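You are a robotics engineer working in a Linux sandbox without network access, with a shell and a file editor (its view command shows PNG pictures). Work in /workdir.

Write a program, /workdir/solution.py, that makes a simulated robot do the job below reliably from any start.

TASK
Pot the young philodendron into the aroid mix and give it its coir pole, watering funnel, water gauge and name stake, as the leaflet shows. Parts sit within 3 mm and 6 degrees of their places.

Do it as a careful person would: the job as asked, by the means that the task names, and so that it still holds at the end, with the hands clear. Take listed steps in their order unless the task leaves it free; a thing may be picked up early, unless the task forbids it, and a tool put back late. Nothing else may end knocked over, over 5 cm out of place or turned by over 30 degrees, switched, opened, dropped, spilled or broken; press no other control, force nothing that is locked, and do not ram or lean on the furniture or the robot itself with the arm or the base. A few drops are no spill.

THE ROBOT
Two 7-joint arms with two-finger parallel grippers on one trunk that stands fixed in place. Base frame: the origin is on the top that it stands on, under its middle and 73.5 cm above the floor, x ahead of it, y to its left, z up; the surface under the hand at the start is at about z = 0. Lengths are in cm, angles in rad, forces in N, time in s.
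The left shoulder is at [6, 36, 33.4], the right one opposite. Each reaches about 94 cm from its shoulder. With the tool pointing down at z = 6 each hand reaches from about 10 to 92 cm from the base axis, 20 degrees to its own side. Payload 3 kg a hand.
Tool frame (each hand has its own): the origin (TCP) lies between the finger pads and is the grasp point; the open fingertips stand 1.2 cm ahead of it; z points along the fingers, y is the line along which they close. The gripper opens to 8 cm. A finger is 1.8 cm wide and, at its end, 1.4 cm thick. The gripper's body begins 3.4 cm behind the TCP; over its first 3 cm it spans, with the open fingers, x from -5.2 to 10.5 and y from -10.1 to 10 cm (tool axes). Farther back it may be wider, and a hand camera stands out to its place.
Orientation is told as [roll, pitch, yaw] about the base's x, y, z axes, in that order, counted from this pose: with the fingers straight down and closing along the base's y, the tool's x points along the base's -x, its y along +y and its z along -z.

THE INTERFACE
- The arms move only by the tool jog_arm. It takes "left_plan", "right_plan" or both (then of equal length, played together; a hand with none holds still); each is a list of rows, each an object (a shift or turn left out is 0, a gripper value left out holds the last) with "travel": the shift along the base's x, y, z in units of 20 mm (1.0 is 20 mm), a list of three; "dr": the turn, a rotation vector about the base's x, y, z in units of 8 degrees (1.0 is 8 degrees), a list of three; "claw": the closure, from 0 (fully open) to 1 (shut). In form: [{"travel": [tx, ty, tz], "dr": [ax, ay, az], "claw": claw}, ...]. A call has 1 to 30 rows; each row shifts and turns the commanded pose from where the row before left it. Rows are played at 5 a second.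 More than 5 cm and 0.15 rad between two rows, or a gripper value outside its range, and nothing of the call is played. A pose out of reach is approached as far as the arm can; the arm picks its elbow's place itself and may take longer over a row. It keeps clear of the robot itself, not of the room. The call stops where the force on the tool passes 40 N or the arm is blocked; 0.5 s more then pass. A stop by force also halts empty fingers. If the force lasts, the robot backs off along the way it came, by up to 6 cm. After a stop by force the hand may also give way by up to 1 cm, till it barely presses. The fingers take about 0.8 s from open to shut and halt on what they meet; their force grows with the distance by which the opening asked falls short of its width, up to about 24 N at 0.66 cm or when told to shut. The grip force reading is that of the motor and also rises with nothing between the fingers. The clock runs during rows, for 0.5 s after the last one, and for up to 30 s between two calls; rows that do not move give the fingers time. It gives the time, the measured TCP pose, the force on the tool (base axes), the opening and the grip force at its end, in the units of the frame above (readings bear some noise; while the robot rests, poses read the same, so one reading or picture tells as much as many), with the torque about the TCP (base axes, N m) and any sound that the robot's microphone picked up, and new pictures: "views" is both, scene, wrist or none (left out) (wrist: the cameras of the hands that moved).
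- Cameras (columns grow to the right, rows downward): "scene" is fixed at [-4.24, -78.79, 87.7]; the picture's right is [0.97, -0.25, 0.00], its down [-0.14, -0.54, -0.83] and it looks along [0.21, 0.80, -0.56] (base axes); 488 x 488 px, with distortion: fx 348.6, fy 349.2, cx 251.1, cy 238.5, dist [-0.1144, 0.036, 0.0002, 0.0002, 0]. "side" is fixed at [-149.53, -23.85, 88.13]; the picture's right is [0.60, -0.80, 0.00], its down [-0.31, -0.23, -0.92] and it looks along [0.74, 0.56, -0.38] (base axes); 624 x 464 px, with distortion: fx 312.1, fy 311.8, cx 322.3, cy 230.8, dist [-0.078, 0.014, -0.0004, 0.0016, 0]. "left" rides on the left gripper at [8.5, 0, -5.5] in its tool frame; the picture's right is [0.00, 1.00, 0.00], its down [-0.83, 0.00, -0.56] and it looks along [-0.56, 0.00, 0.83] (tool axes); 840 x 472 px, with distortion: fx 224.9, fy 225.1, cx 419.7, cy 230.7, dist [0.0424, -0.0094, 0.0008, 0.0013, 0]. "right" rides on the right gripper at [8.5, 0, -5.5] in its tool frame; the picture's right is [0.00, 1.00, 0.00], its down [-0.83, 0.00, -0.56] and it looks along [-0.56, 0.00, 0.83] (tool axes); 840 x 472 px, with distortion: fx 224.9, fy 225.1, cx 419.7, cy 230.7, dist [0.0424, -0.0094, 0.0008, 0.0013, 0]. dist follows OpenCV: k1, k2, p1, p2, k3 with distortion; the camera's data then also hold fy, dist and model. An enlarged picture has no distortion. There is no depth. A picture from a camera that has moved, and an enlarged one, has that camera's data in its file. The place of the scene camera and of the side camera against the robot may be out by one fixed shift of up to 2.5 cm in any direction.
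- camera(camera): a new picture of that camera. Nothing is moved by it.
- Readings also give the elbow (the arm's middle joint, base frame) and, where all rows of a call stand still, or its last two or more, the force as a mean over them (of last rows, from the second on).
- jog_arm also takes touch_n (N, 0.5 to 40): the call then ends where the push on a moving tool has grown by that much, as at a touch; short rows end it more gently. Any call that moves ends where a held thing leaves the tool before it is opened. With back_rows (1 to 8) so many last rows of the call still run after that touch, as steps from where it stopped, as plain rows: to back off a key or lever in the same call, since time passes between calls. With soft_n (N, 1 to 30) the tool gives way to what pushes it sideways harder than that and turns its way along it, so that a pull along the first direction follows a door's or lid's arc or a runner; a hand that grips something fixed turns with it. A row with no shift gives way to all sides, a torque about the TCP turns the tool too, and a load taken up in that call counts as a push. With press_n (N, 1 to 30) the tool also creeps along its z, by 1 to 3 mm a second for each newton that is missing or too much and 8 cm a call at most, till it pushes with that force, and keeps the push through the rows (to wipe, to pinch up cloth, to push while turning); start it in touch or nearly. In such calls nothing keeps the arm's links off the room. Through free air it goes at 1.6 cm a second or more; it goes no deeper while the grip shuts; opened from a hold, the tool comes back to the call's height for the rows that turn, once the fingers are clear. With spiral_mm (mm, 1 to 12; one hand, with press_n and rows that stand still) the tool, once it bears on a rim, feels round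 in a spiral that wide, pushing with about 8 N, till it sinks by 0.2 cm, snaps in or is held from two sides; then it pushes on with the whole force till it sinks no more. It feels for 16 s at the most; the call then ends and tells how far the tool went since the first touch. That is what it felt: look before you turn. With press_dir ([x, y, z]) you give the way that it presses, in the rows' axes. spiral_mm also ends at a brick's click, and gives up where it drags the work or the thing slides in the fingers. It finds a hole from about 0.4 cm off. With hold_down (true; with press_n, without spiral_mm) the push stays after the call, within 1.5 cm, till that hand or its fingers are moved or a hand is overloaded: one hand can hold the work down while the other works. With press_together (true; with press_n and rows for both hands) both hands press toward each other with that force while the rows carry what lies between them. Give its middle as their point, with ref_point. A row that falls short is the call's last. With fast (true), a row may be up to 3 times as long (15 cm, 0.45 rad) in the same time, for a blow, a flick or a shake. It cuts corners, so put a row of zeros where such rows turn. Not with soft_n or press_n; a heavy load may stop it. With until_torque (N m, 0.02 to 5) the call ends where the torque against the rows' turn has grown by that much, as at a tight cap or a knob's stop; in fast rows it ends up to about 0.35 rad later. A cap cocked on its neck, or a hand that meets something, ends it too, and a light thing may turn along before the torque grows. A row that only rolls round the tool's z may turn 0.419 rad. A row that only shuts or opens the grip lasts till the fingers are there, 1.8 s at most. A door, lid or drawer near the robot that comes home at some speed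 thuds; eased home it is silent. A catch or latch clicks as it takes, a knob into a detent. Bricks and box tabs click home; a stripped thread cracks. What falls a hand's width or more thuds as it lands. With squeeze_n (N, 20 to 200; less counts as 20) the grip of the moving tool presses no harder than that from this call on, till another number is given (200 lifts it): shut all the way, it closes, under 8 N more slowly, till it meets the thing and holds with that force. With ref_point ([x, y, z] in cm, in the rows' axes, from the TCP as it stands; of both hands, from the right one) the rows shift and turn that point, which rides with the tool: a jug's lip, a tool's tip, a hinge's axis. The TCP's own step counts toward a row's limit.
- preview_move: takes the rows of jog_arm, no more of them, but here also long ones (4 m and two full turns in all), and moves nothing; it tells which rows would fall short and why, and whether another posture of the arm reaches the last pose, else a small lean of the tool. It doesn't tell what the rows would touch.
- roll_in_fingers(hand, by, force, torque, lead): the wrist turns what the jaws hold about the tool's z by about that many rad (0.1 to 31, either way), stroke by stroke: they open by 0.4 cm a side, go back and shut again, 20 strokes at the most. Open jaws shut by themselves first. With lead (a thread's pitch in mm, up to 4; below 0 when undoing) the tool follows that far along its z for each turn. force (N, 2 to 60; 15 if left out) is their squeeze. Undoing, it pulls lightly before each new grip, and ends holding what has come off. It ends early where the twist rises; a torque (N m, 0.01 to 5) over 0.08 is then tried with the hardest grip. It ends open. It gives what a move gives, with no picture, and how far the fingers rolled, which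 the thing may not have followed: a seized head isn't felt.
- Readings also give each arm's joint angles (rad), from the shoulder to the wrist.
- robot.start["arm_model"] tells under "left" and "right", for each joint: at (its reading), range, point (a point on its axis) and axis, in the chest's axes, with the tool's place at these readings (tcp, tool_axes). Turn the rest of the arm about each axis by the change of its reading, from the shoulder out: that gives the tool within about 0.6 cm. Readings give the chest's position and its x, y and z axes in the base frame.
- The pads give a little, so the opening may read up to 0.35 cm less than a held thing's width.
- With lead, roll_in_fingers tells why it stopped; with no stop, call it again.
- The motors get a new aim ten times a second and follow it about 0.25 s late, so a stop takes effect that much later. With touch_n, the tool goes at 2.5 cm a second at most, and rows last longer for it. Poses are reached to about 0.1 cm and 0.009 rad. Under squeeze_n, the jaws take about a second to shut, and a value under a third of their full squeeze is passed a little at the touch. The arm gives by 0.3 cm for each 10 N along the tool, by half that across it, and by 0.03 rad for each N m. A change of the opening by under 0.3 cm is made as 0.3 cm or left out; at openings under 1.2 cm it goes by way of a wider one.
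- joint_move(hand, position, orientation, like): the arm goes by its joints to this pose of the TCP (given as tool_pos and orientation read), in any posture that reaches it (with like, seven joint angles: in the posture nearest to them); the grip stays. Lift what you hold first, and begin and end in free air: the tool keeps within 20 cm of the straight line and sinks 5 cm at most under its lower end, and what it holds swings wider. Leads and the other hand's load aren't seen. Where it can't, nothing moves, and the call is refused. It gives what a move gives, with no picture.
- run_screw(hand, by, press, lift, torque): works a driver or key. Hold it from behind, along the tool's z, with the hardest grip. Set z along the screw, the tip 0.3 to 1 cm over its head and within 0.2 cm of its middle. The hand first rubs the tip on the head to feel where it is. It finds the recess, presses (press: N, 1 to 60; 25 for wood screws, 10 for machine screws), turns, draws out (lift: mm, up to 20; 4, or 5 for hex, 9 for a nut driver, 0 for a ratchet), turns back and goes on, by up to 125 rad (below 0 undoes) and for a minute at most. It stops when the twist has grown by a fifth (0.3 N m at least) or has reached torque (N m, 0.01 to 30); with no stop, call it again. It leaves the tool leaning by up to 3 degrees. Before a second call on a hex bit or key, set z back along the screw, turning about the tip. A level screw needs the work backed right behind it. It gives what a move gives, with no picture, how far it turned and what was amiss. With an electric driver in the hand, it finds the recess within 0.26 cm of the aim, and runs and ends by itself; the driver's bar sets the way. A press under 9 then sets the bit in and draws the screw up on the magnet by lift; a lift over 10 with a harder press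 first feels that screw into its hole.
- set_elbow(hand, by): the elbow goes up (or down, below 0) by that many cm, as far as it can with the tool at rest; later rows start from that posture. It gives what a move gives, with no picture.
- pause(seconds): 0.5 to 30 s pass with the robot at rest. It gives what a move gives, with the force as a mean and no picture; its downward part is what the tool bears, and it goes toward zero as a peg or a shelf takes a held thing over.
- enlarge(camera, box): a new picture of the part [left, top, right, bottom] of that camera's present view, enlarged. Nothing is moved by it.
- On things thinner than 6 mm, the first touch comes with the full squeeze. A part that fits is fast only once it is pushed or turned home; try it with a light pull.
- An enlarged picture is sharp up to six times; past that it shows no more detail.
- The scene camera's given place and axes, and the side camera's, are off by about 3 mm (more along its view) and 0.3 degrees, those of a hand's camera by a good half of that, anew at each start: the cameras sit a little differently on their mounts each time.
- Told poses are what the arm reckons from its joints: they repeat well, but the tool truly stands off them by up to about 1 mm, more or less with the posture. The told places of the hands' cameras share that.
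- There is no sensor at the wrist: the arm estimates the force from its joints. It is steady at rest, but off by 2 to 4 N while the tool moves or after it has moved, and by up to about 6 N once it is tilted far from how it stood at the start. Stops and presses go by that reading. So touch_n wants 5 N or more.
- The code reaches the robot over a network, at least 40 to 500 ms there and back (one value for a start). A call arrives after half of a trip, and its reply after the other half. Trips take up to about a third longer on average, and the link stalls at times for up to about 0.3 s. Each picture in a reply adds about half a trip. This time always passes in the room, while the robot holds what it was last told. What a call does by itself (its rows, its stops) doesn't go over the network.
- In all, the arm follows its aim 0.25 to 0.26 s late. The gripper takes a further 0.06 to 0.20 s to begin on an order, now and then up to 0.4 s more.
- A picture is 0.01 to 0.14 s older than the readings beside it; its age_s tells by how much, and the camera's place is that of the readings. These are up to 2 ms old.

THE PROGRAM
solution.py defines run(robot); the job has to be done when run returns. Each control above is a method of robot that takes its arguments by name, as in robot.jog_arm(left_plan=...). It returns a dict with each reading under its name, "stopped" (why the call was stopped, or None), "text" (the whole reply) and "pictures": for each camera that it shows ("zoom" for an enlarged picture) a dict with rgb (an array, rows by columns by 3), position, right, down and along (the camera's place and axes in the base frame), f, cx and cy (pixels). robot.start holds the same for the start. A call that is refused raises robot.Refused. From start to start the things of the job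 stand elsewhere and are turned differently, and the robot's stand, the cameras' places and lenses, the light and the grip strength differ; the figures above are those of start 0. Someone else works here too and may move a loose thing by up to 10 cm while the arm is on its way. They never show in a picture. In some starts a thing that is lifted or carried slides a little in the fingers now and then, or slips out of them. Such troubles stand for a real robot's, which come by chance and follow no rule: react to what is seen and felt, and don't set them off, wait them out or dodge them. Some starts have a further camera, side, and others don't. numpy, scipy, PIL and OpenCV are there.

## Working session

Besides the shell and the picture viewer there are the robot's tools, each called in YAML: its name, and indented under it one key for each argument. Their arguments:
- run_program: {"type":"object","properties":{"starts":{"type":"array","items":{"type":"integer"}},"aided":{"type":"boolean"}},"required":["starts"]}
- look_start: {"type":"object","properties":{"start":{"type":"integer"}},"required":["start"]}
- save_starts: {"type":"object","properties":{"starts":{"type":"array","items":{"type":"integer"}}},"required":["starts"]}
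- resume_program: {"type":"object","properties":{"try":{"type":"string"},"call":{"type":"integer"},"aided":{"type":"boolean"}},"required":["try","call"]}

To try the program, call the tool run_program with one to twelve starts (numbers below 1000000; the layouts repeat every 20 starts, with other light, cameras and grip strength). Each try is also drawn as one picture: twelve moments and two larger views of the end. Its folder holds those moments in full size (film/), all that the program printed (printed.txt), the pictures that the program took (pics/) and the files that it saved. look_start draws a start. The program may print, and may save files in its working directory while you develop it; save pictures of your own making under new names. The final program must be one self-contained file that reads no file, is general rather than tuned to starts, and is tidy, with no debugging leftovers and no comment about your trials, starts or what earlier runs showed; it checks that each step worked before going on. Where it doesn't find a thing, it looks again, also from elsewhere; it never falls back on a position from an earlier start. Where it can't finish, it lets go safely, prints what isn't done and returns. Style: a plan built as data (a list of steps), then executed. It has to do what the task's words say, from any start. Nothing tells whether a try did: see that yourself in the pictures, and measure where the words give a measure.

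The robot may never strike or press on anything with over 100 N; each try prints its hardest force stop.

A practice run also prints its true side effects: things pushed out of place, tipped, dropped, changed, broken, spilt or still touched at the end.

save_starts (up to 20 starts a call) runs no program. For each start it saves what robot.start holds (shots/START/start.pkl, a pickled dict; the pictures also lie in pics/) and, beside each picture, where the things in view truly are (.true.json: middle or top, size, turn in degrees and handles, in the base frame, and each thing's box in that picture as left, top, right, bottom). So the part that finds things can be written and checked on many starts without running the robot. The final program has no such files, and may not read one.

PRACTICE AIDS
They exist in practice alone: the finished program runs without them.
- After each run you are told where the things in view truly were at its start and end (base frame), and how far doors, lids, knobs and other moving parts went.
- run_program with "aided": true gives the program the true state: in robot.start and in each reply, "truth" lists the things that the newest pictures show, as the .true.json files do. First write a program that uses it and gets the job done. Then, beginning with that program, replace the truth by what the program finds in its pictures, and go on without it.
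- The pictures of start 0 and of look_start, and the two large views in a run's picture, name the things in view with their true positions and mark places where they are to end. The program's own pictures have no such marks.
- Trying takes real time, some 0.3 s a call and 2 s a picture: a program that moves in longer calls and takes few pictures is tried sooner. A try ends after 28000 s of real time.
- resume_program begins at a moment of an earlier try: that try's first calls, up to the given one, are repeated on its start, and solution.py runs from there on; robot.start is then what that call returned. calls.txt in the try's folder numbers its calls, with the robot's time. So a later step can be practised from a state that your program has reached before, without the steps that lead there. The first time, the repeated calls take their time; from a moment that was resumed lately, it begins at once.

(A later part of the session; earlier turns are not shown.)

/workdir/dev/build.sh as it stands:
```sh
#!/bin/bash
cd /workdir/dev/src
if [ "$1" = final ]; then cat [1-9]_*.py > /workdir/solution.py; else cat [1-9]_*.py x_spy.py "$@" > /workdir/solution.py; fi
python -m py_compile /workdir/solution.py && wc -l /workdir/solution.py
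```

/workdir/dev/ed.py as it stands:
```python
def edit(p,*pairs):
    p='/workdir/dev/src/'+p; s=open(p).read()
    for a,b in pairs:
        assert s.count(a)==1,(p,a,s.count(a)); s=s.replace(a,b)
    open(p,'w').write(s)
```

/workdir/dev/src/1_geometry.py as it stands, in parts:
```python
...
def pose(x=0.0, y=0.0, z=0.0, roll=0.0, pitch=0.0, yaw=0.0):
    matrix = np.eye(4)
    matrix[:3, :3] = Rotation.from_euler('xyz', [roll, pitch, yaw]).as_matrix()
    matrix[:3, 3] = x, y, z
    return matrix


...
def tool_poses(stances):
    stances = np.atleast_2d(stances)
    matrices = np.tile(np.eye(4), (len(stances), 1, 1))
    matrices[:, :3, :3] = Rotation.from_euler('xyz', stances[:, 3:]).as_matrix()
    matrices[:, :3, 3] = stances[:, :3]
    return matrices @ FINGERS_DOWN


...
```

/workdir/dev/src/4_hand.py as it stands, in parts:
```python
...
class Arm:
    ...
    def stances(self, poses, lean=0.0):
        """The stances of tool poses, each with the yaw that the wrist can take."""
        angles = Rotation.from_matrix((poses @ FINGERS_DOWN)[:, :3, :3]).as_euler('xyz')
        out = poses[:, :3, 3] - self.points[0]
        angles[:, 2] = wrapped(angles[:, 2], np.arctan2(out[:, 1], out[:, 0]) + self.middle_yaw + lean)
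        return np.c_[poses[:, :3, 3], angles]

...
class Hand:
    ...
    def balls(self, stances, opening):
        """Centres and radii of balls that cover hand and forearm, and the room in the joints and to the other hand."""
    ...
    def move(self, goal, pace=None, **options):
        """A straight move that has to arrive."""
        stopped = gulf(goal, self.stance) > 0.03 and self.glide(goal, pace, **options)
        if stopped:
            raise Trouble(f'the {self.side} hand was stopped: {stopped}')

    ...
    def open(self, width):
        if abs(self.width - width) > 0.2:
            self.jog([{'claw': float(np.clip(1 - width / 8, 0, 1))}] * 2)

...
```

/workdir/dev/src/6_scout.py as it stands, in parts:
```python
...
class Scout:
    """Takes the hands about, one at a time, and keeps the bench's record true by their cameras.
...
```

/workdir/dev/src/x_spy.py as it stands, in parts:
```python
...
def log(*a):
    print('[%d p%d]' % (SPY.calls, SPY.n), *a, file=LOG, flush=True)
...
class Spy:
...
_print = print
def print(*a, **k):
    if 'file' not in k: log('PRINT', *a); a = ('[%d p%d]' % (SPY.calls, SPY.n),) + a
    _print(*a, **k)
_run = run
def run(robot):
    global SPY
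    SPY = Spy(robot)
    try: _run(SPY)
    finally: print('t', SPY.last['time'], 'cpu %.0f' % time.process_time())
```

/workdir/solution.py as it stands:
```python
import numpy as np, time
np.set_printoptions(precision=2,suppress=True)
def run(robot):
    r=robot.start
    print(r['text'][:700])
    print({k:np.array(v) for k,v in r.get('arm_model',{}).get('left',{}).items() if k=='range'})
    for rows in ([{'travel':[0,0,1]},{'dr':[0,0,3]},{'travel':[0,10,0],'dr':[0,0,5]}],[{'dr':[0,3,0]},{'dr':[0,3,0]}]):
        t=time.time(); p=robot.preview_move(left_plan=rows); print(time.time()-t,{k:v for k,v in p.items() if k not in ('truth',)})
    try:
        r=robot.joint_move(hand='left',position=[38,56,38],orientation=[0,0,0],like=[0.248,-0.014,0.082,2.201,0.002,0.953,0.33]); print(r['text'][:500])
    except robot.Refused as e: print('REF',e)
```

```bash
cd /workdir; cat dev/src/3_vision.py; cat dev/d2.py dev/fake.py dev/t_mc.py dev/L dev/ed.py
```

```text
# ---------------------------------------------------------------- seeing

# Logs of red / green, blue / green and brightness, each against the board's; then their spreads.
COLOURS = {
    'board': (0.00, -0.01, -0.10, 0.012, 0.025, 0.35),
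    'table': (0.26, -0.24, -0.15, 0.02, 0.03, 0.30),
    'wood': (0.255, -0.185, -0.20, 0.025, 0.04, 0.38),
    'bamboo': (0.205, -0.24, -0.15, 0.03, 0.06, 0.38),
    'white': (0.07, 0.08, 0.05, 0.028, 0.03, 0.38),
    'clear': (0.04, 0.06, -0.20, 0.04, 0.03, 0.25),
    'red': (0.59, 0.05, -0.42, 0.18, 0.05, 0.30),
    'coir': (0.29, -0.18, -1.10, 0.05, 0.07, 0.32),
    'clay': (0.38, -0.16, -0.96, 0.045, 0.05, 0.36),
    'pot': (0.21, -0.045, -1.05, 0.07, 0.06, 0.42),
    'soil': (0.26, -0.02, -0.95, 0.10, 0.075, 0.45),
    'hole': (0.17, 0.03, -1.60, 0.08, 0.12, 0.60),
    'leaf': (-0.50, -0.73, -1.05, 0.16, 0.30, 0.38),
    'stalk': (-0.16, -0.56, -1.27, 0.07, 0.15, 0.30),
    'green': (-0.30, -0.19, -0.87, 0.085, 0.07, 0.40),
    'shade': (-0.43, -0.26, -1.40, 0.12, 0.08, 0.35),
    'rim': (-0.42, 0.16, -0.27, 0.085, 0.03, 0.25),
    'glaze': (-0.19, 0.02, -0.58, 0.07, 0.03, 0.28),
}
UNSEEN = 0.2


def camera_pose(picture):
    matrix = np.eye(4)
    matrix[:3, :3] = np.stack([picture['right'], picture['down'], picture['along']], 1)
    matrix[:3, 3] = picture['position']
    return matrix


def fill(canvas, pixels, value):
    """Paints the convex hull of some pixels and gives the indices of its corners."""
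    pixels = np.clip(pixels, -4000, 4000).astype(np.float32)
    corners = cv2.convexHull(pixels, returnPoints=False)[:, 0]
    cv2.fillConvexPoly(canvas, np.round(pixels[corners] * 16).astype(np.int32), value, shift=4)
    return corners


class View:
    """An enlarged picture from a hand's camera."""

    def __init__(self, picture, hand):
        self.hand = hand
        self.camera = hand.tool @ hand.lens
        self.focal = picture['f']
        self.centre = np.array([picture['cx'], picture['cy']])
        self.rgb = picture['rgb'].astype(np.float32)
        self.likenesses = {}
        self.hidden = np.zeros(self.rgb.shape[:2], np.uint8)
        for low, high in hand_boxes(hand.width)[:5]:
            corners = lattice(np.maximum(low, (-9, -99, -6)), high, 99)
            fill(self.hidden, self.pixels(moved(inverse(hand.lens), corners)), 1)
        self.hidden = cv2.dilate(self.hidden, np.ones((5, 5), np.uint8), iterations=1 + int(self.focal / 300))

    def pixels(self, points):
        """Where points given in the camera's axes show."""
        return points[..., :2] / np.maximum(points[..., 2:], 0.5) * self.focal + self.centre

    def cover(self, things):
        """This view without the part that these things take up."""
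        view = copy.copy(self)
        view.likenesses = {}
        for thing in things:
            seen = inverse(self.camera) @ thing.at
            mask = np.zeros_like(self.hidden)
            for piece in thing.showing.pieces:
                points = moved(seen, piece.points)
                if points[:, 2].min() > 1:
                    fill(mask, self.pixels(points), 1)
            view.hidden = view.hidden | cv2.dilate(mask, np.ones((7, 7), np.uint8))
        return view

    def shows(self, points):
        """The share of some points that is in the picture and not hidden."""
        pixels = np.round(self.pixels(moved(inverse(self.camera), points))).astype(int)
        pixels = pixels[((pixels >= 0) & (pixels < self.hidden.shape[::-1])).all(1)]
        return (self.hidden[pixels[:, 1], pixels[:, 0]] == 0).sum() / len(points)

    def learn_board_colour(self, top):
        """Takes the middle of what is grey-green among some points as the board's colour, if enough of it shows."""
        top = moved(inverse(self.camera), top)
        within = np.zeros_like(self.hidden)
        if (top[:, 2] > 3).any():
            fill(within, self.pixels(top[top[:, 2] > 3]), 1)
        logs = np.log(cv2.GaussianBlur(self.rgb, (0, 0), 2.0) + 5)[within > self.hidden][::4]
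        tint = logs[:, (0, 2)] - logs[:, 1:2]
        middle, wide = np.array([-0.04, -0.16]), np.array([0.11, 0.14])
        for _ in range(3):
            near = (np.abs(tint - middle) < wide).all(1)
            if near.sum() < 6000:
                return
            middle, wide = np.median(tint[near], axis=0), np.array([0.03, 0.05])
        self.hand.board_colour = np.median(logs[near], axis=0)

    def paint(self, shape, seen, corner=(0, 0), size=None, shrink=1):
        """A map of which piece shows where (counted from 1), and each piece's outline."""
        eye = inverse(seen)[2, 3]
        order = sorted(range(len(shape.pieces)), key=lambda i: (
            shape.pieces[i].colour != 'clear', i if shape.pieces[i].points[-1, 2] < eye else 99 - i))
        labels = np.zeros(self.hidden.shape if size is None else size[::-1], np.uint8)
        outlines = {}
        for i in order:
            points = shape.pieces[i].points
            pixels = (self.pixels(moved(seen, points)) + 0.5) / shrink - 0.5 - corner
            outlines[i] = points[fill(labels, pixels, i + 1)]
        return labels, outlines

    def ray(self, pixel, height):
        """The point at a height that shows at a pixel."""
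        way = self.camera[:3, :3] @ np.r_[(pixel - self.centre) / self.focal, 1]
        return self.camera[:3, 3] + way * (height - self.camera[2, 3]) / min(way[2], -0.05)

    def likeness(self, colour, shrink):
        """For each pixel of the shrunk picture, how well the colour explains it, from 0 to 1."""
        if shrink not in self.likenesses:
            small = cv2.resize(cv2.GaussianBlur(self.rgb, (0, 0), 1.0), None, fx=1 / shrink, fy=1 / shrink,
                               interpolation=cv2.INTER_AREA)
            logs = np.log(small + 5) - self.hand.board_colour
            tint = np.dstack([logs[..., 0] - logs[..., 1], logs[..., 2] - logs[..., 1], logs.mean(2)])
            odds = np.array([-np.log(model[3:]).sum() - 4 * np.log1p((((tint - model[:3]) / model[3:]) ** 2).sum(2) / 5)
                             for model in COLOURS.values()])
            maps = np.exp(0.4 * (odds - odds.max(0))).astype(np.float32)
            maps[:, cv2.resize(self.hidden, small.shape[1::-1], interpolation=cv2.INTER_NEAREST) > 0] = UNSEEN
            self.likenesses[shrink] = dict(zip(COLOURS, maps))
        return self.likenesses[shrink][colour]

    def spots(self, colour, radius, level):
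        """Pixels at the middle of patches of a colour that are about that wide, the clearest first."""
        size = radius * self.focal / (self.camera[2, 3] - level - 3)
        shrink = 2 if size < 20 else 4
        likeness = self.likeness(colour, shrink)
        near, far = (cv2.GaussianBlur(likeness, (0, 0), k * size / shrink) for k in (0.6, 2.0))
        patch = near - far
        window = np.ones((2 * int(size / shrink) + 1,) * 2, np.uint8)
        rows, columns = np.nonzero((patch == cv2.dilate(patch, window)) & (patch > 0.1))
        order = np.argsort(-patch[rows, columns])
        return np.c_[columns, rows][order] * shrink + (shrink - 1) / 2

    def match(self, shape, at, slack):
        """How well the colours show a shape within slack (cm) of a pose, and where they show it best."""
        seen = inverse(self.camera) @ at
        points = moved(seen, shape.points)
        if points[:, 2].min() < 1.5:
            return 0.0, at
        scale = self.focal / points[:, 2].mean()
        pixels = self.pixels(points)
        shrink = 2 if np.ptp(pixels, axis=0).max() < 200 else 4
        band, play = max(2, round(0.5 * scale / shrink)), math.ceil(slack * scale / shrink)
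        limit = np.array(self.hidden.shape[::-1])
        if (pixels.max(0) < 0).any() or (pixels.min(0) > limit).any():
            return 0.0, at
        pixels = np.clip(pixels, -limit, 2 * limit)
        corner = np.floor(pixels.min(0) / shrink).astype(int) - band - 1
        size = np.ceil(pixels.max(0) / shrink).astype(int) + band + 2 - corner
        labels = self.paint(shape, seen, corner, size, shrink)[0]
        around = (cv2.dilate(labels, np.ones((2 * band + 1,) * 2, np.uint8)) > 0) & (labels == 0)
        colours = [piece.colour for piece in shape.pieces]
        crop = np.array([[1, 0, play - corner[0]], [0, 1, play - corner[1]]], float)
        scores, weights = np.zeros((2 * play + 1,) * 2), 1e-6
        for colour in set(colours):
            inside = np.array([False] + [other == colour for other in colours])[labels]
            if inside.sum() > 3:
                template = (inside / inside.sum() - around / max(1, around.sum())).astype(np.float32)
                part = cv2.warpAffine(self.likeness(colour, shrink), crop, (size + 2 * play).tolist(),
                                      flags=cv2.INTER_NEAREST, borderValue=UNSEEN)
                scores += math.sqrt(inside.sum()) * cv2.matchTemplate(part, template, cv2.TM_CCORR)
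                weights += math.sqrt(inside.sum())
        shift = np.array(np.unravel_index(scores.argmax(), scores.shape)[::-1]) - play
        middle = moved(at, shape.middle[None])[0]
        step = self.ray(self.pixels(moved(seen, shape.middle[None])[0]) + shift * shrink, middle[2]) - middle
        return scores.max() / weights, pose(*step) @ at

    def contour(self, shape, seen):
        """Points of the thing on the edges that should show, with their pixels and normals."""
        labels, outlines = self.paint(shape, seen)
        colours = np.array([''] + [piece.colour for piece in shape.pieces])
        rank = np.zeros(len(colours), int)
        rank[np.array(list(outlines)) + 1] = np.arange(1, len(colours))
        size = np.array(labels.shape[::-1])
        found = []
        for i, corners in outlines.items():
            if not shape.pieces[i].sharp or len(corners) < 3:
                continue
            ring = np.r_[corners, corners[:1]]
            sides = np.diff(self.pixels(moved(seen, ring)), axis=0)
            lengths = np.linalg.norm(sides, axis=1) + 1e-9
            ends = np.cumsum(lengths)
            along = np.linspace(0, ends[-1], int(np.clip(ends[-1] / 5, 24, 150)), endpoint=False) + 0.1
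            side = np.minimum(np.searchsorted(ends, along), len(ends) - 1)
            share = 1 - (ends[side] - along) / lengths[side]
            points = ring[side] + share[:, None] * (ring[side + 1] - ring[side])
            pixels = self.pixels(moved(seen, points))
            normals = sides[side][:, ::-1] * (1, -1) / lengths[side, None]
            keep = ((pixels > 4) & (pixels < size - 5)).all(1)
            points, pixels, normals = points[keep], pixels[keep], normals[keep]
            inner, outer = (np.round(pixels + step * normals).astype(int).T[::-1] for step in (-1.5, 2.5))
            inside, outside = labels[tuple(inner)], labels[tuple(outer)]
            keep = (inside == i + 1) & (rank[outside] < rank[i + 1]) & (colours[outside] != colours[i + 1])
            keep &= self.hidden[tuple(outer)] + self.hidden[tuple(inner)] == 0
            found.append(np.c_[points, pixels, normals][keep])
        return np.split(np.concatenate(found + [np.zeros((0, 7))]), (3, 5), axis=1)

    def edges(self, pixels, normals, reach):
        """How far out along each normal the picture's edge lies, and how clear it is."""
        step = max(0.5, reach / 8)
        across = np.arange(-13, 14) * step
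        tangents = normals[:, ::-1] * (1, -1)
        spots = (pixels[:, None, None] + across[:, None, None] * normals[:, None, None]
                 + np.arange(-3, 4)[:, None] * max(1.0, step * 0.7) * tangents[:, None, None])
        spots = spots.reshape(len(pixels), -1, 2).astype(np.float32)
        smooth = cv2.GaussianBlur(self.rgb, (0, 0), max(0.7, step * 0.7))
        profile = cv2.remap(smooth, spots, None, cv2.INTER_LINEAR, borderMode=cv2.BORDER_REPLICATE)
        profile = np.log(profile.reshape(len(pixels), len(across), 7, 3).mean(2) + 25)
        change = sum(weight * (profile[:, 4 + k:23 + k] - profile[:, 4 - k:23 - k])
                     for k, weight in ((1, 0.3), (2, 0.35), (3, 0.2), (4, 0.1)))
        grey = change.mean(2, keepdims=True)
        strength = np.sqrt(grey[..., 0] ** 2 + 3 * ((change - grey) ** 2).sum(2))
        middle = strength[:, 1:-1]
        peaks = middle * ((middle >= strength[:, :-2]) & (middle >= strength[:, 2:]))
        best = (peaks * np.exp(-0.5 * (across[5:-5] / (0.7 * reach)) ** 2)).argmax(1)
        rows = np.arange(len(pixels))
        before, peak, after = (strength[rows, best + k] for k in range(3))
        offset = across[5 + best] + step * np.clip(0.5 * (after - before) / (2 * peak - before - after + 1e-6), -1, 1)
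        clarity = peaks[rows, best]
        return offset, clarity ** 2 / (clarity ** 2 + 0.08 ** 2)


Fit = namedtuple('Fit', 'values support')


def fit_edges(view, shape, seen, values, spread, reach=0.35, rounds=6):
    """Moves a model's outline onto the edges in a picture.

    seen(values) is the pose of the shape in the camera's axes. The values are held near their
    first guess by their spread. Edges are sought within reach (cm), then ever closer.
    """
    first, values, spread = np.array(values, float), np.array(values, float), np.array(spread, float)
    support = 0.0
    for turn in range(rounds):
        points, pixels, normals = view.contour(shape, seen(values))
        if len(points) < 5:
            return Fit(values, 0.0)
        scale = view.focal / np.median(moved(seen(values), points)[:, 2])
        span = max(4.0, scale * max(0.09, reach * 0.6 ** turn))
        offsets, weights = view.edges(pixels, normals, span)
        trials = [view.pixels(moved(seen(values + 1e-4 * unit), points)) for unit in np.eye(len(values))]
        slopes = np.einsum('knd,nd->nk', (np.array(trials) - pixels) / 1e-4, normals)
        change = np.zeros(len(values))
        for widen in (3, 2, 1.5, 1, 1, 1):
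            trust = weights / (1 + (4 * (offsets - slopes @ change) / (span * widen)) ** 2) ** 1.5
            rows = slopes * (4 * trust / span ** 2)[:, None]
            normal = rows.T @ slopes + np.diag(spread ** -2.0)
            change = np.linalg.solve(normal, rows.T @ offsets + (first - values) / spread ** 2)
        values += change
        support = float(trust.mean())
    return Fit(values, support)


def turned(shape, at, turn):
    """A pose turned about the shape's middle by a rotation vector in the base's axes."""
    middle = pose(*moved(at, shape.middle[None])[0])
    return middle @ nudge([0, 0, 0, *turn]) @ inverse(middle) @ at


def grounded(shape, at, level):
    return pose(z=level - moved(at, shape.points)[:, 2].min()) @ at


def by_score(trials):
    return sorted(trials, key=lambda trial: -trial[0])


def search(view, shape, spot, level, fallen=False):
    """The likeliest poses, with their scores, for a standing or fallen shape whose mark shows at a spot."""
    marked = np.concatenate([piece.points for piece in shape.pieces if piece.colour == shape.mark[0]])
    trials = []
    for side, angle in shape.falls if fallen else [(0, 0)]:
        ring = []
        for yaw in ANY_HEADING if angle % 180 or not shape.is_round else [0]:
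            at = grounded(shape, pose(pitch=angle * DEG, yaw=yaw * DEG) @ pose(yaw=-side * DEG), level)
            mark = moved(at, marked).mean(0)
            ring.append(view.match(shape, pose(*(view.ray(spot, mark[2]) - mark)) @ at, 1.0 + shape.mark[1] * 0.6))
        peaks = [trial for i, trial in enumerate(ring) if trial[0] >= max(ring[i - 1][0], ring[i + 1 - len(ring)][0])]
        trials += by_score(peaks)[:3 if fallen else 1]
    axes = np.eye(3) if fallen and shape.is_soft else np.eye(3)[2:] * (fallen or not shape.is_round)
    for _, at in by_score(trials)[:4]:
        best = view.match(shape, at, 0.8)
        for step in (10, 10, 5, 5, 2.5) if fallen else (7, 3.5):
            for turn in np.r_[axes, -axes] * step * DEG:
                best = by_score([best, view.match(shape, grounded(shape, turned(shape, best[1], turn), level), 0.8)])[0]
        yield best


def locate(view, shape, at, spread, reach=0.35):
    """Refines a pose by the edges; spread is its doubt along and about the base's axes."""
    foot = pose(*at[:3, 3])
    rest = inverse(foot) @ at
    if shape.is_round and tilt(at) < 10 * DEG:
        spread = (*spread[:5], 0)
    fit = fit_edges(view, shape, lambda values: inverse(view.camera) @ foot @ nudge(values) @ rest,
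                    np.zeros(6), np.maximum(spread, 1e-4), reach)
    return fit.support, foot @ nudge(fit.values) @ rest


def locate_held(view, shape, at):
    """Refines the pose, in the tool's axes, of a thing that can slide and swing between the pads.

    A soft thing is drawn together between them, which is allowed for and then left out. A thin one
    shows only its edge, which tells nothing of a swing.
    """
    def seen(values):
        return inverse(view.hand.lens) @ np.diag([1, values[6], 1, 1]) @ shifted(values[:6])

    def shifted(values):
        return plumb @ nudge(values) @ inverse(plumb) @ at

    down = -view.hand.tool[2, :3]
    plumb = pose(pitch=math.atan2(down[0], down[2]))
    squash, spread, kept = 1.0, (0.3, 0.05, 0.3, 0.01, 0.1, 0.01, 1e-4), (1, 0, 1, 0, 1, 0)
    guesses = [(slide, 0) for slide in (0, 0.5, 1, 1.5, 2, 2.5)]
    if shape.is_soft:
        squash, spread = min(1.0, view.hand.width / 2.3), (0.3, 0.15, 0.3, 0.1, 0.12, 0.15, 0.1)
    if view.hand.width < 0.55:
        spread, kept = (0.1, 0.05, 0.3, 0.01, 1e-4, 0.01, 1e-4), (0, 0, 1, 0, 0, 0)
    else:
        guesses += [(slide, swing) for slide, size in ((0, 0.12), (0.5, 0.25), (1.5, 0.15)) for swing in (size, -size)]
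    best = fit_edges(view, shape, seen, [0] * 6 + [squash], spread, reach=0.25)
    for slide, swing in guesses:
        fit = fit_edges(view, shape, seen, [0, 0, slide, 0, swing, 0, squash], spread, reach=0.5, rounds=7)
        if fit.support > best.support + 0.04:
            best = fit_edges(view, shape, seen, fit.values, spread, reach=0.25)
    return best.support, shifted(best.values[:6] * kept)
import pickle, glob, sys, os, time, numpy as np
for f in sorted(glob.glob('/workdir/dev/src/[1-9]_*.py')): exec(compile(open(f).read(),f,'exec'))
np.set_printoptions(precision=2,suppress=True,linewidth=200)
NAMES = {'planter': ('planter', (0, 0, 5.5)), 'philodendron': ('philodendron', (-0.33, -1.83, 7.6)),
         'water gauge': ('gauge', (0, 0, 3.9)), 'name stake': ('stake', (0, 0, 3.55)),
         'pole section': ('pole', (0, 0, 4.5)), 'funnel': ('funnel', (0, 0, 2.4))}
SH={s.name:s for s in (PLANTER,PLANT,GAUGE,STAKE,POLE,FUNNEL,HOLDER,REST,BOARD)}
class H:
    lens=property(lambda h: h.mount@h.correction)
def load(f):
    f=f[:-4]; d=pickle.load(open(f+'.pkl','rb')); pic=dict(d['meta']); pic['rgb']=cv2.imread(f+'.png')[...,::-1]
    side=d['side']; r=d['reading']; h=H(); h.__dict__.update(d['hand']); h.side=side
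    h.width=r[side+'_gripper_width']; h.tool=tool_poses(np.r_[r[side+'_tool_pos'],r[side+'_orientation']])[0]
    v=View(pic,h); v.truth=d['truth']; v.name='/'.join(f.split('/')[-2:]); v.d=d
    return v
def bench_of(v):
    b=Bench(); L=v.d['bench']
    b.fitted['planter']=Thing(PLANTER,L[0][1]); b.board=Thing(BOARD,L[-1][1])
    for n,at,depth,fit in L[1:-1]:
        t=Thing(SH[n],at,Seat(b.planter,np.eye(4),depth) if depth else None); b.fitted.update({len(b.fitted):t}) if fit else b.loose.append(t)
    return b
def err(v,shape,at):
    key,c=NAMES[shape.name]; centre=moved(at,np.array([c]))[0]
    found=[t for t in v.truth if key in t['name']]
    if not found: return np.full(3,np.nan),None
    t=min(found,key=lambda t:np.linalg.norm(centre-t['centre'])); return centre-t['centre'],t
def files(pat, runs='*'): return sorted(glob.glob(f'/workdir/runs/{runs}/d[0-9]*_{pat}.pkl'))
def overlay(v, things, gain=None):
    im=v.rgb[...,::-1]*(gain or 110/max(20,v.rgb.mean())); im=np.clip(im,0,255).astype(np.uint8).copy()
    im[v.hidden>0]=im[v.hidden>0]*0.6+(60,0,0)
    for shape,at in things:
        pts,px,n=v.contour(shape,inverse(v.camera)@at)
        for p in px: cv2.circle(im,tuple(np.round(p*16).astype(int)),14,(0,255,255),-1,cv2.LINE_AA,4)
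    cv2.putText(im,v.name,(3,14),0,0.5,(255,255,0),1)
    return im
def sheet(ims, cols=2, scale=1.0, out='/workdir/view/a.png'):
    ims=[cv2.resize(i,None,fx=scale,fy=scale,interpolation=cv2.INTER_AREA) for i in ims]
    h=max(i.shape[0] for i in ims); w=max(i.shape[1] for i in ims); M=np.zeros(((len(ims)+cols-1)//cols*h,cols*w,3),np.uint8)
    for k,i in enumerate(ims): M[k//cols*h:k//cols*h+i.shape[0],k%cols*w:k%cols*w+i.shape[1]]=i
    cv2.imwrite(out,M)
import pickle, json, time, sys, glob, os, numpy as np
for f in sorted(glob.glob('/workdir/dev/src/[1-9]_*.py')): exec(compile(open(f).read(),f,'exec'))
np.set_printoptions(precision=1, suppress=True, linewidth=160)
NAMES = {'planter': ('planter', (0, 0, 5.5)), 'philodendron': ('philodendron', (-0.33, -1.83, 7.6)),
         'water gauge': ('gauge', (0, 0, 3.9)), 'name stake': ('stake', (0, 0, 3.55)),
         'pole section': ('pole', (0, 0, 4.5)), 'funnel': ('funnel', (0, 0, 2.4))}
LAY=pickle.load(open('/workdir/dev/layouts.pkl','rb'))
class Fake:
    class Refused(Exception): pass
def truth(s,shape):
    key,c=NAMES[shape.name]; out=[]
    for t in LAY[s]:
        if key in t['name']:
            at=pose(*t['centre'],yaw=t['yaw']*DEG*(not shape.is_round))@pose(*(-np.array(c))); out.append(at)
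    return out
def make(s):
    f=Fake(); f.start=pickle.load(open(f'/workdir/shots/{s}/start.pkl','rb'))
    job=Job(f); b=job.bench
    if not truth(s,PLANTER): return None
    b.fitted["planter"]=Thing(PLANTER,truth(s,PLANTER)[0]); x,y=b.planter.at[:2,3]
    b.board=Thing(BOARD,pose(x+1.2,y,.9,yaw=-90*DEG))
    b.loose=[Thing(S,a) for S in (PLANT,GAUGE,POLE,FUNNEL) for a in truth(s,S)]
    h=Thing(HOLDER,pose(x+8,y+30,.9,yaw=-90*DEG)); seat=Seat(h,IN_HOLDER,HOLDER_DEPTH)
    b.loose+=[h,Thing(REST,pose(x-5,y+30,.9)),Thing(STAKE,seat.at,seat)]
    for t in LAY[s]:
        if 'leaflet' in t['name']: b.leaflet=Thing(LEAFLET,pose(*t['centre'][:2],yaw=t['yaw']*DEG)@pose(y=-9.65))
    return job
import os
os.environ['OMP_NUM_THREADS']=os.environ['OPENBLAS_NUM_THREADS']='1'
exec(open('/workdir/dev/fake.py').read())
def scene(seed):
    rng=np.random.default_rng(seed)
    job=None
    while job is None or len(job.bench.loose)<9: s=int(rng.integers(20)); job=make(s)
    b=job.bench; k=int(rng.choice([0,0,1,2,5,5,5,6,6]))
    for step in PLAN[:k+1]:
        seat=Seat(b.fitted[step.base],step.offset,step.depth)
        th=min((t for t in b.loose if t.shape is step.shape),key=lambda t:apart(t.at,seat.at)); b.remove(th)
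        if step is not PLAN[k]: b.fitted[step.part]=Thing(step.shape,seat.at,seat)
    S=th.shape
    def gap(t):
        c=t.columns(); return b.clearance(np.c_[c[:,:2],c[:,2]-c[:,3]][None],c[:,3],None)[0]
    while True:
        side,ang=S.falls[rng.integers(len(S.falls))] if rng.random()<.8 else (0,0)
        if S is STAKE: side,ang=90,90
        at=pose(pitch=ang*DEG,yaw=rng.uniform(0,7))@pose(yaw=-side*DEG)
        p=th.middle+(seat.at[:3,3]-th.middle)*max(0,rng.uniform(-1,1))+rng.normal(0,6,3)
        at=pose(*(p-Thing(S,at).middle))@at
        t=Thing(S,grounded(S,at,b.floor(p)))
        if gap(t)<0 or not b.on_board(p,-12) or len(set(b.on_board(t.points[::5])))>1 and not b.on_board(p,.5): continue
        if S is POLE and ang and rng.random()<.6:
            d=np.cross(at[:3,2],(0,0,1))*rng.choice([-1,1])*.2
            for _ in range(rng.integers(60)):
                q=Thing(S,grounded(S,pose(*d)@t.at,b.floor(t.middle+d)))
                if gap(q)<0 or not b.on_board(q.middle,-12): break
                t=q
        g=gap(t); b.loose.append(t); return s,k,job,t,seat,g
if __name__=='__main__':
  for seed in map(int,sys.argv[1:]):
    s,k,job,t,seat,g=scene(seed); b=job.bench; t0=time.time()
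    out=f'{seed} s{s} {PLAN[k].part[:10]} tilt{tilt(t.at)/DEG:.0f} at{t.middle[:2]-b.planter.at[:2,3]} ax{math.atan2(t.at[1,2],t.at[0,2])/DEG:.0f} gap{g:.1f}:'
    for n in range(7):
        m=b.next_move(job.scout.hands,[t],seat)
        if m and m.seat is seat: out+=' FIT'; break
        if m:
            out+=' stop%.0f'%(tilt(m.seat.at)/DEG); b.remove(t)
            at=m.seat.at if not t.shape.is_round else tool_poses(m.grasp.place)[0]@inverse(m.grasp.hold)
            tl=tilt(at)/DEG; ax=np.cross(at[:3,2],(0,0,1)); ax/=np.linalg.norm(ax)+1e-9
            if abs(tl-15)<1 or abs(tl-112)<1: at=grounded(t.shape,turned(t.shape,at,ax*DEG*(15 if tl<20 else 34)),b.level)
            t=Thing(t.shape,at,m.seat); b.loose.append(t); continue
        p=not t.is_sunk and b.shove(job.scout.hands,t)
        if not p: out+=' NONE'; break
        d=(p[2]-p[1])[:3]; u=d/np.linalg.norm(d)
        far=(p[2][:3]+1.2*u-t.middle)@u-((t.points-t.middle)@u).min()
        t.at=pose(*u*far)@t.at; out+=' shove%s'%(u[:2]*far)
    else: out+=' LOOP'
    print(out,'%.0fs'%(time.time()-t0),flush=True)
#!/bin/bash
# L run from to [width]
awk -F'[][ ]' -v a=$2 -v b=$3 '$2>=a && $2<=b' /workdir/runs/$1/log.txt | grep -v "confirm" | cut -c1-${4:-170}
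def edit(p,*pairs):
    p='/workdir/dev/src/'+p; s=open(p).read()
    for a,b in pairs:
        assert s.count(a)==1,(p,a,s.count(a)); s=s.replace(a,b)
    open(p,'w').write(s)
```

```bash
cd /workdir; ls runs | tail -30; ls runs/028_start1 | head -30; grep -h "PRINT" runs/028_start*/log.txt | cut -c1-170 | head -120
```

```text
022_start3
022_start7
022_start9
023_start10
023_start11
023_start13
023_start14
023_start15
023_start16
023_start17
023_start18
023_start19
024_start0
024_start1
024_start11
024_start2
024_start4
024_start5
024_start6
024_start8
025_start1
026_start1
027_start1
028_start1
028_start10
028_start13
028_start18
028_start2
028_start4
029_start1
calls.txt
d001_pads_left.pkl
d001_pads_left.png
d002_survey_left.pkl
d002_survey_left.png
d003_survey_left.pkl
d003_survey_left.png
d004_sight_philodendron.pkl
d004_sight_philodendron.png
d005_sight_philodendron.pkl
d005_sight_philodendron.png
d006_sight_philodendron.pkl
d006_sight_philodendron.png
d007_held_philodendron.pkl
d007_held_philodendron.png
d008_survey_left.pkl
d008_survey_left.png
d009_pads_right.pkl
d009_pads_right.png
d010_survey_right.pkl
d010_survey_right.png
d011_survey_left.pkl
d011_survey_left.png
d012_survey_right.pkl
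d012_survey_right.png
d013_survey_left.pkl
d013_survey_left.png
d014_survey_right.pkl
d014_survey_right.png
d015_survey_right.pkl
[35 p7] PRINT DEV dropped philodendron [30.44 -5.84 27.8 ]
[35 p7] PRINT philodendron: the left hand was stopped: the held thing left the tool
[247 p35] PRINT HOPELESS philodendron no philodendron was found
[276 p40] PRINT DEV dropped water gauge [38.87  2.63 21.99]
[276 p40] PRINT water gauge: the left hand was stopped: the held thing left the tool
[376 p55] PRINT water gauge: the left hand was stopped: it fell short of its goal
[381 p55] PRINT water gauge: the left hand was stopped: it fell short of its goal
[386 p55] PRINT water gauge: the left hand was stopped: it fell short of its goal
[391 p55] PRINT water gauge: the left hand was stopped: it fell short of its goal
[395 p55] PRINT water gauge: the left hand was stopped: it fell short of its goal
[400 p55] PRINT water gauge: the left hand was stopped: it fell short of its goal
[404 p55] PRINT water gauge: the left hand was stopped: it fell short of its goal
[408 p55] PRINT water gauge: the left hand was stopped: it fell short of its goal
[411 p55] PRINT HOPELESS water gauge the water gauge could not be fitted
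[415 p55] PRINT name stake: the left hand was stopped: it fell short of its goal
[419 p55] PRINT name stake: the left hand was stopped: it fell short of its goal
[423 p55] PRINT name stake: the left hand was stopped: it fell short of its goal
[427 p55] PRINT name stake: the left hand was stopped: it fell short of its goal
[431 p55] PRINT name stake: the left hand was stopped: it fell short of its goal
[435 p55] PRINT name stake: the left hand was stopped: it fell short of its goal
[439 p55] PRINT name stake: the left hand was stopped: it fell short of its goal
[443 p55] PRINT name stake: the left hand was stopped: it fell short of its goal
[447 p55] PRINT name stake: the left hand was stopped: it fell short of its goal
[451 p55] PRINT name stake: the left hand was stopped: it fell short of its goal
[455 p55] PRINT name stake: the left hand was stopped: it fell short of its goal
[459 p55] PRINT name stake: the left hand was stopped: it fell short of its goal
[462 p55] PRINT HOPELESS name stake the name stake could not be fitted
[467 p55] PRINT first pole section: the left hand was stopped: it fell short of its goal
[472 p55] PRINT first pole section: the left hand was stopped: it fell short of its goal
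[477 p55] PRINT first pole section: the left hand was stopped: it fell short of its goal
[482 p55] PRINT first pole section: the left hand was stopped: it fell short of its goal
[487 p55] PRINT first pole section: the left hand was stopped: it fell short of its goal
[492 p55] PRINT first pole section: the left hand was stopped: it fell short of its goal
[497 p55] PRINT first pole section: the left hand was stopped: it fell short of its goal
[502 p55] PRINT first pole section: the left hand was stopped: it fell short of its goal
[507 p55] PRINT first pole section: the left hand was stopped: it fell short of its goal
[512 p55] PRINT first pole section: the left hand was stopped: it fell short of its goal
[517 p55] PRINT first pole section: the left hand was stopped: it fell short of its goal
[522 p55] PRINT first pole section: the left hand was stopped: it fell short of its goal
[525 p55] PRINT HOPELESS first pole section the first pole section could not be fitted
[528 p55] PRINT HOPELESS second pole section the first pole section is not in its place
[531 p55] PRINT HOPELESS third pole section the second pole section is not in its place
[534 p55] PRINT HOPELESS funnel the third pole section is not in its place
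[542 p55] PRINT Stopped: the left hand was stopped: it fell short of its goal.
[542 p55] PRINT Not fitted: philodendron, water gauge, name stake, first pole section, second pole section, third pole section, funnel.
[542 p55] PRINT t 1022.2 cpu 255
[48 p9] PRINT DEV dropped philodendron [26.72 13.04 27.65]
[48 p9] PRINT philodendron: the right hand was stopped: the held thing left the tool
[127 p23] PRINT DEV dropped water gauge [36.61 12.61 22.19]
[127 p23] PRINT water gauge: the left hand was stopped: the held thing left the tool
[193 p36] PRINT DEV dropped name stake [35.29 24.2  20.28]
[193 p36] PRINT name stake: the left hand was stopped: the held thing left the tool
[217 p40] PRINT name stake: the left hand was stopped: it fell short of its goal
[275 p47] PRINT name stake: the left hand was stopped: it fell short of its goal
[289 p48] PRINT name stake: the left hand was stopped: it fell short of its goal
[303 p49] PRINT name stake: the left hand was stopped: it fell short of its goal
[317 p50] PRINT name stake: the left hand was stopped: it fell short of its goal
[337 p51] PRINT name stake: the left hand was stopped: it fell short of its goal
[341 p51] PRINT name stake: the left hand was stopped: it fell short of its goal
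[345 p51] PRINT name stake: the left hand was stopped: it fell short of its goal
[349 p51] PRINT name stake: the left hand was stopped: it fell short of its goal
[353 p51] PRINT name stake: the left hand was stopped: it fell short of its goal
[356 p51] PRINT HOPELESS name stake the name stake could not be fitted
[360 p51] PRINT first pole section: the left hand was stopped: it fell short of its goal
[364 p51] PRINT first pole section: the left hand was stopped: it fell short of its goal
[368 p51] PRINT first pole section: the left hand was stopped: it fell short of its goal
[372 p51] PRINT first pole section: the left hand was stopped: it fell short of its goal
[376 p51] PRINT first pole section: the left hand was stopped: it fell short of its goal
[380 p51] PRINT first pole section: the left hand was stopped: it fell short of its goal
[384 p51] PRINT first pole section: the left hand was stopped: it fell short of its goal
[388 p51] PRINT first pole section: the left hand was stopped: it fell short of its goal
[392 p51] PRINT first pole section: the left hand was stopped: it fell short of its goal
[396 p51] PRINT first pole section: the left hand was stopped: it fell short of its goal
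[400 p51] PRINT first pole section: the left hand was stopped: it fell short of its goal
[404 p51] PRINT first pole section: the left hand was stopped: it fell short of its goal
[407 p51] PRINT HOPELESS first pole section the first pole section could not be fitted
[410 p51] PRINT HOPELESS second pole section the first pole section is not in its place
[413 p51] PRINT HOPELESS third pole section the second pole section is not in its place
[416 p51] PRINT HOPELESS funnel the third pole section is not in its place
[423 p51] PRINT Stopped: the left hand was stopped: it fell short of its goal.
[423 p51] PRINT Not fitted: name stake, first pole section, second pole section, third pole section, funnel.
[423 p51] PRINT t 744.5 cpu 65
[35 p7] PRINT DEV dropped philodendron [31.18  3.3  27.74]
[35 p7] PRINT philodendron: the left hand was stopped: the held thing left the tool
[294 p38] PRINT HOPELESS philodendron no philodendron was found
[320 p43] PRINT DEV dropped water gauge [35.26 18.07 22.16]
[320 p43] PRINT water gauge: the left hand was stopped: the held thing left the tool
[394 p51] PRINT water gauge: the right hand was stopped: it fell short of its goal
[457 p60] PRINT water gauge: the left hand was stopped: it fell short of its goal
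[496 p65] PRINT water gauge: the left hand was stopped: it fell short of its goal
[522 p67] PRINT water gauge: the left hand was stopped: it fell short of its goal
[552 p71] PRINT water gauge: the left hand was stopped: it fell short of its goal
[590 p76] PRINT water gauge: the left hand was stopped: it fell short of its goal
[629 p81] PRINT water gauge: the left hand was stopped: it fell short of its goal
[642 p82] PRINT HOPELESS water gauge the water gauge could not be fitted
[671 p87] PRINT DEV dropped name stake [37.57  9.32 20.47]
[671 p87] PRINT name stake: the left hand was stopped: the held thing left the tool
[741 p96] PRINT name stake: something is in the way of the fingers
[758 p98] PRINT name stake: something is in the way of the fingers
[776 p100] PRINT name stake: something is in the way of the fingers
[794 p102] PRINT name stake: something is in the way of the fingers
[812 p104] PRINT name stake: something is in the way of the fingers
[829 p106] PRINT name stake: something is in the way of the fingers
[847 p108] PRINT name stake: something is in the way of the fingers
[862 p110] PRINT name stake: it is no longer where it was
[877 p112] PRINT name stake: something is in the way of the fingers
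[894 p114] PRINT name stake: something is in the way of the fingers
[897 p114] PRINT HOPELESS name stake the name stake could not be fitted
[901 p114] PRINT first pole section: the right hand was stopped: it fell short of its goal
[905 p114] PRINT first pole section: the right hand was stopped: it fell short of its goal
[909 p114] PRINT first pole section: the right hand was stopped: it fell short of its goal
[913 p114] PRINT first pole section: the right hand was stopped: it fell short of its goal
[917 p114] PRINT first pole section: the right hand was stopped: it fell short of its goal
[921 p114] PRINT first pole section: the right hand was stopped: it fell short of its goal
[925 p114] PRINT first pole section: the right hand was stopped: it fell short of its goal
[929 p114] PRINT first pole section: the right hand was stopped: it fell short of its goal
[933 p114] PRINT first pole section: the right hand was stopped: it fell short of its goal
[937 p114] PRINT first pole section: the right hand was stopped: it fell short of its goal
[941 p114] PRINT first pole section: the right hand was stopped: it fell short of its goal
[945 p114] PRINT first pole section: the right hand was stopped: it fell short of its goal
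```

```bash
cd /workdir; for d in runs/02[2-4]_start*; do n=$(grep -c PRINT $d/log.txt); if [ $n -gt 2 ]; then echo "== $d"; grep PRINT $d/log.txt | cut -c1-130 | head -8; fi; done; cat dev/src/x_exp.py; cat runs/029_start1/printed.txt | cut -c1-400 | head -30
```

```text
== runs/022_start10
[166 p34] PRINT first pole section: the planter is not where it was
[260 p50] PRINT first pole section: the planter is not where it was
[353 p66] PRINT first pole section: the planter is not where it was
[447 p82] PRINT first pole section: the planter is not where it was
[541 p98] PRINT first pole section: the planter is not where it was
[635 p114] PRINT first pole section: the planter is not where it was
[729 p130] PRINT first pole section: the planter is not where it was
[823 p146] PRINT first pole section: the planter is not where it was
== runs/022_start11
[119 p24] PRINT water gauge: it has slid to the fingertips
[230 p45] PRINT first pole section: it is no longer where it was
[321 p59] PRINT second pole section: the pole section is not where it was
[403 p72] PRINT second pole section: the pole section is not where it was
[484 p85] PRINT second pole section: the pole section is not where it was
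[552 p95] PRINT second pole section: it is no longer where it was
[582 p101] PRINT second pole section: the pole section is not where it was
[650 p111] PRINT second pole section: it is no longer where it was
== runs/022_start12
[32 p6] PRINT philodendron: it is no longer where it was
[374 p67] PRINT All parts are in their places.
[374 p67] PRINT t 601.3 cpu 59
== runs/022_start7
[151 p32] PRINT first pole section: it has slid to the fingertips
[334 p67] PRINT All parts are in their places.
[334 p67] PRINT t 534.1 cpu 67
== runs/023_start11
[282 p57] PRINT funnel: the right hand was stopped: stopped in row 6 (right hand): the held thing left the tool; the commanded pos
[295 p59] PRINT funnel: it is no longer where it was
[350 p67] PRINT funnel: it is no longer where it was
[390 p73] PRINT funnel: it is no longer where it was
[417 p77] PRINT funnel: it is no longer where it was
[471 p85] PRINT Stopped: no funnel was found.
[476 p85] PRINT Not fitted: funnel.
[476 p85] PRINT t 821.8 cpu 87
== runs/023_start14
[98 p20] PRINT name stake: it is no longer where it was
[308 p59] PRINT funnel: it is no longer where it was
[358 p68] PRINT All parts are in their places.
[358 p68] PRINT t 684.8 cpu 65
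== runs/023_start15
[22 p4] PRINT philodendron: it is no longer where it was
[45 p7] PRINT philodendron: the right hand was stopped: it fell short of its goal
[189 p32] PRINT name stake: it is no longer where it was
[422 p75] PRINT All parts are in their places.
[422 p75] PRINT t 794.3 cpu 97
== runs/023_start16
[70 p15] PRINT water gauge: it has slid to the fingertips
[194 p37] PRINT first pole section: it has slid to the fingertips
[302 p58] PRINT third pole section: the right hand was stopped: stopped in row 13 (right hand): the held thing left the tool; the 
[398 p76] PRINT All parts are in their places.
[398 p76] PRINT t 778.8 cpu 71
== runs/023_start17
[258 p53] PRINT funnel: it is no longer where it was
[309 p62] PRINT All parts are in their places.
[309 p62] PRINT t 542.1 cpu 58
== runs/024_start0
[267 p56] PRINT funnel: the right hand was stopped: stopped in row 10 (right hand): the held thing left the tool; the commanded po
[290 p60] PRINT funnel: the right hand was stopped: stopped in row 7 (right hand): the held thing left the tool; the commanded pos
[348 p70] PRINT funnel: the right hand was stopped: stopped in row 16 (right hand): the held thing left the tool; the commanded po
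[456 p88] PRINT All parts are in their places.
[456 p88] PRINT t 880.9 cpu 89
== runs/024_start1
[272 p31] PRINT name stake: it does not go home
[485 p69] PRINT third pole section: no hand can take it there
[573 p86] PRINT All parts are in their places.
[573 p86] PRINT t 883.8 cpu 121
== runs/024_start11
[281 p57] PRINT funnel: the right hand was stopped: stopped in row 15 (right hand): the held thing left the tool; the commanded po
[290 p58] PRINT funnel: no hand can take it there
[297 p59] PRINT funnel: no hand can take it there
[317 p62] PRINT funnel: no hand can take it there
[324 p63] PRINT funnel: no hand can take it there
[344 p66] PRINT funnel: no hand can take it there
[350 p67] PRINT funnel: no hand can take it there
[357 p68] PRINT funnel: no hand can take it there
== runs/024_start5
[235 p48] PRINT third pole section: the right hand was stopped: stopped in row 12 (right hand): the held thing left the tool; the 
[242 p49] PRINT third pole section: no hand can take it there
[249 p50] PRINT third pole section: no hand can take it there
[256 p51] PRINT third pole section: no hand can take it there
[262 p52] PRINT third pole section: no hand can take it there
[268 p53] PRINT third pole section: no hand can take it there
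[275 p54] PRINT third pole section: no hand can take it there
[281 p55] PRINT third pole section: no hand can take it there
== runs/024_start8
[74 p15] PRINT water gauge: the left hand was stopped: stopped in row 6 (left hand): the held thing left the tool; the commanded p
[98 p20] PRINT water gauge: it has slid to the fingertips
[126 p25] PRINT water gauge: the left hand was stopped: stopped in row 6 (left hand): the held thing left the tool; the commanded 
[356 p71] PRINT funnel: the right hand was stopped: stopped in row 4 (right hand): the held thing left the tool; the commanded pos
[446 p86] PRINT All parts are in their places.
[446 p86] PRINT t 821.2 cpu 85
def run(robot):
    global SPY
    SPY = Spy(robot); s = Scout(SPY); h = s.hands[0]
    h.move(np.array([40, 25, 35, 0, 45 * DEG, 90 * DEG]))
    def rep(t): _print(t, ((h.stance - h.aim) * (100, 100, 100, 1000, 1000, 1000)).round().astype(int))
    def go(d, n):
        h.jog([{'travel': [v / 2 / n for v in d]}] * n); h.aim = h.aim + np.r_[d, 0, 0, 0]
    rep('start')
    for _ in range(3): go((0, 0, 0), 1); rep('zero')
    for _ in range(5): go((0.01, 0, 0), 1); rep('x.01')
    for _ in range(5): go((0, 0, -0.1), 1); rep('z.1 ')
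    for _ in range(4):
        go((0, 0, 0.6), 4); rep('up  ')
        go((0, 0, -0.6), 4); rep('down')
time: 846.1
left_tool_pos: [32.8, 7.81, 37.79]
left_orientation: [0.023, 1.037, -3.086]
left_force: [-2.1, 0.5, 2.4]
left_ft_torque: [-0.36, 0.04, -0.31]
left_gripper_width: 3.02
left_grasp_force: 0.1
left_joint angles: [-0.339, -1.061, 1.11, 2.372, -2.848, -0.569, 0.737]
left_elbow: [-15.8, 20.38, 51.99]
left hand out of reach, approached as far as the arm can: row 1 (row 1: joint 5, 6 at its end (1 is at the shoulder); short by 0.6 cm and 0.087 rad)
right_tool_pos: [38.02, -55.93, 38.01]
right_orientation: [-0.002, 0.002, -0.002]
right_force: [-1.5, 0.3, -1.5]
right_ft_torque: [-0.01, -0.02, 0.1]
right_gripper_width: 3.02
right_grasp_force: 0.1
right_joint angles: [-0.445, -0.567, -0.096, 
{'range': array([[-2.86,  2.86],
       [-1.73,  1.73],
       [-2.86,  2.86],
       [ 0.1 ,  3.04],
       [-2.86,  2.86],
       [-0.58,  3.12],
       [-3.65,  2.08]])}
0.18621587753295898 {'stopped': None, 'text': 'left hand would fall short: row 1, 2, 3 (row 1: joint 5, 6 at its end (1 is at the shoulder); short by 1.2 cm and 0.017 rad; another posture of the arm reaches the last pose)', 'left hand would fall short': 'row 1, 2, 3 (row 1: joint 5, 6 at its end (1 is at the shoulder); short by 1.2 cm and 0.017 rad; another posture of the arm reaches the last pose
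0.11978292465209961 {'stopped': None, 'text': 'left hand would fall short: row 1, 2 (row 1: joint 5, 6 at its end (1 is at the shoulder); short by 0.1 cm and 0.401 rad; another posture of the arm reaches the last pose)', 'left hand would fall short': 'row 1, 2 (row 1: joint 5, 6 at its end (1 is at the shoulder); short by 0.1 cm and 0.401 rad; another posture of the arm reaches the last pose)', 'p
time: 850.5
left_tool_pos: [38.03, 56.01, 38.01]
left_orientation: [-0.002, 0.0, 0.002]
left_force: [1.6, 0.7, 2.1]
```

```bash
cd /workdir; python - <<'E'
exec(open('dev/ed.py').read())
edit('x_spy.py',("""    if 'file' not in k: log('PRINT', *a); a = ('[%d p%d]' % (SPY.calls, SPY.n),) + a
    _print(*a, **k)""","""    if 'file' in k: return _print(*a, **k)
    log('PRINT', *a); SAID.append(' '.join(map(str, a)))
SAID = []"""),
("""    finally: print('t', SPY.last['time'], 'cpu %.0f' % time.process_time())""",
"""    finally: _print(len(SAID) - 1, 'troubles;', SAID and SAID[-1][:150], 'calls', SPY.calls, 't', SPY.last['time'], 'cpu %.0f' % time.process_time())"""))
E
cat > dev/src/x_exp.py <<'E'
def run(robot):
    global SPY
    SPY = Spy(robot); s = Scout(SPY); rng = np.random.default_rng(int(robot.start['left_tool_pos'][0]*100))
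    data = []
    for h in s.hands:
        o = s.hands[0] if h is s.hands[1] else s.hands[1]
        for q in s.hands: q.move(np.array([38, 56 * q.outward, 38, 0, 0, 0]))
        h.move(np.array([42, 10 * h.outward, 32, 0, 0, 0]))
        n = 0
        while n < 450:
            p = np.array([rng.uniform(14, 50), rng.uniform(-35, 50) * h.outward, rng.uniform(3, 42)])
            tool = pose(*p, rng.normal(0, .1), rng.uniform(-72, 72) * DEG, rng.uniform(0, 7)) @ FINGERS_DOWN
            goal = h.arm.stances(tool[None])[0]
            start = h.stance
            path = np.linspace(start, goal, 11)
            centres, radii, room = h.balls(path, 8)
            if room.min() < -0.05 and rng.random() < 0.85: continue
            n += 1
            tools = tool_poses(path)
            turns = Rotation.from_matrix(tools[1:, :3, :3] @ tools[:-1, :3, :3].swapaxes(1, 2)).as_rotvec()
            rows = [{'travel': (shift / 2).tolist(), 'dr': (turn / (8 * DEG)).tolist()} for shift, turn in zip(np.diff(path[:, :3], axis=0), turns)]
            out = robot.preview_move(**{h.side + '_plan': rows})
            data.append((h.side, path, out['text'], [k for k in out]))
    pickle.dump((data, robot.start['arm_model'], {k: v for k, v in robot.start.items() if k != 'pictures'}), open('prev.pkl', 'wb'))
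    _print(len(data))
E
dev/build.sh x_exp.py
```

```text
1751 /workdir/solution.py
```

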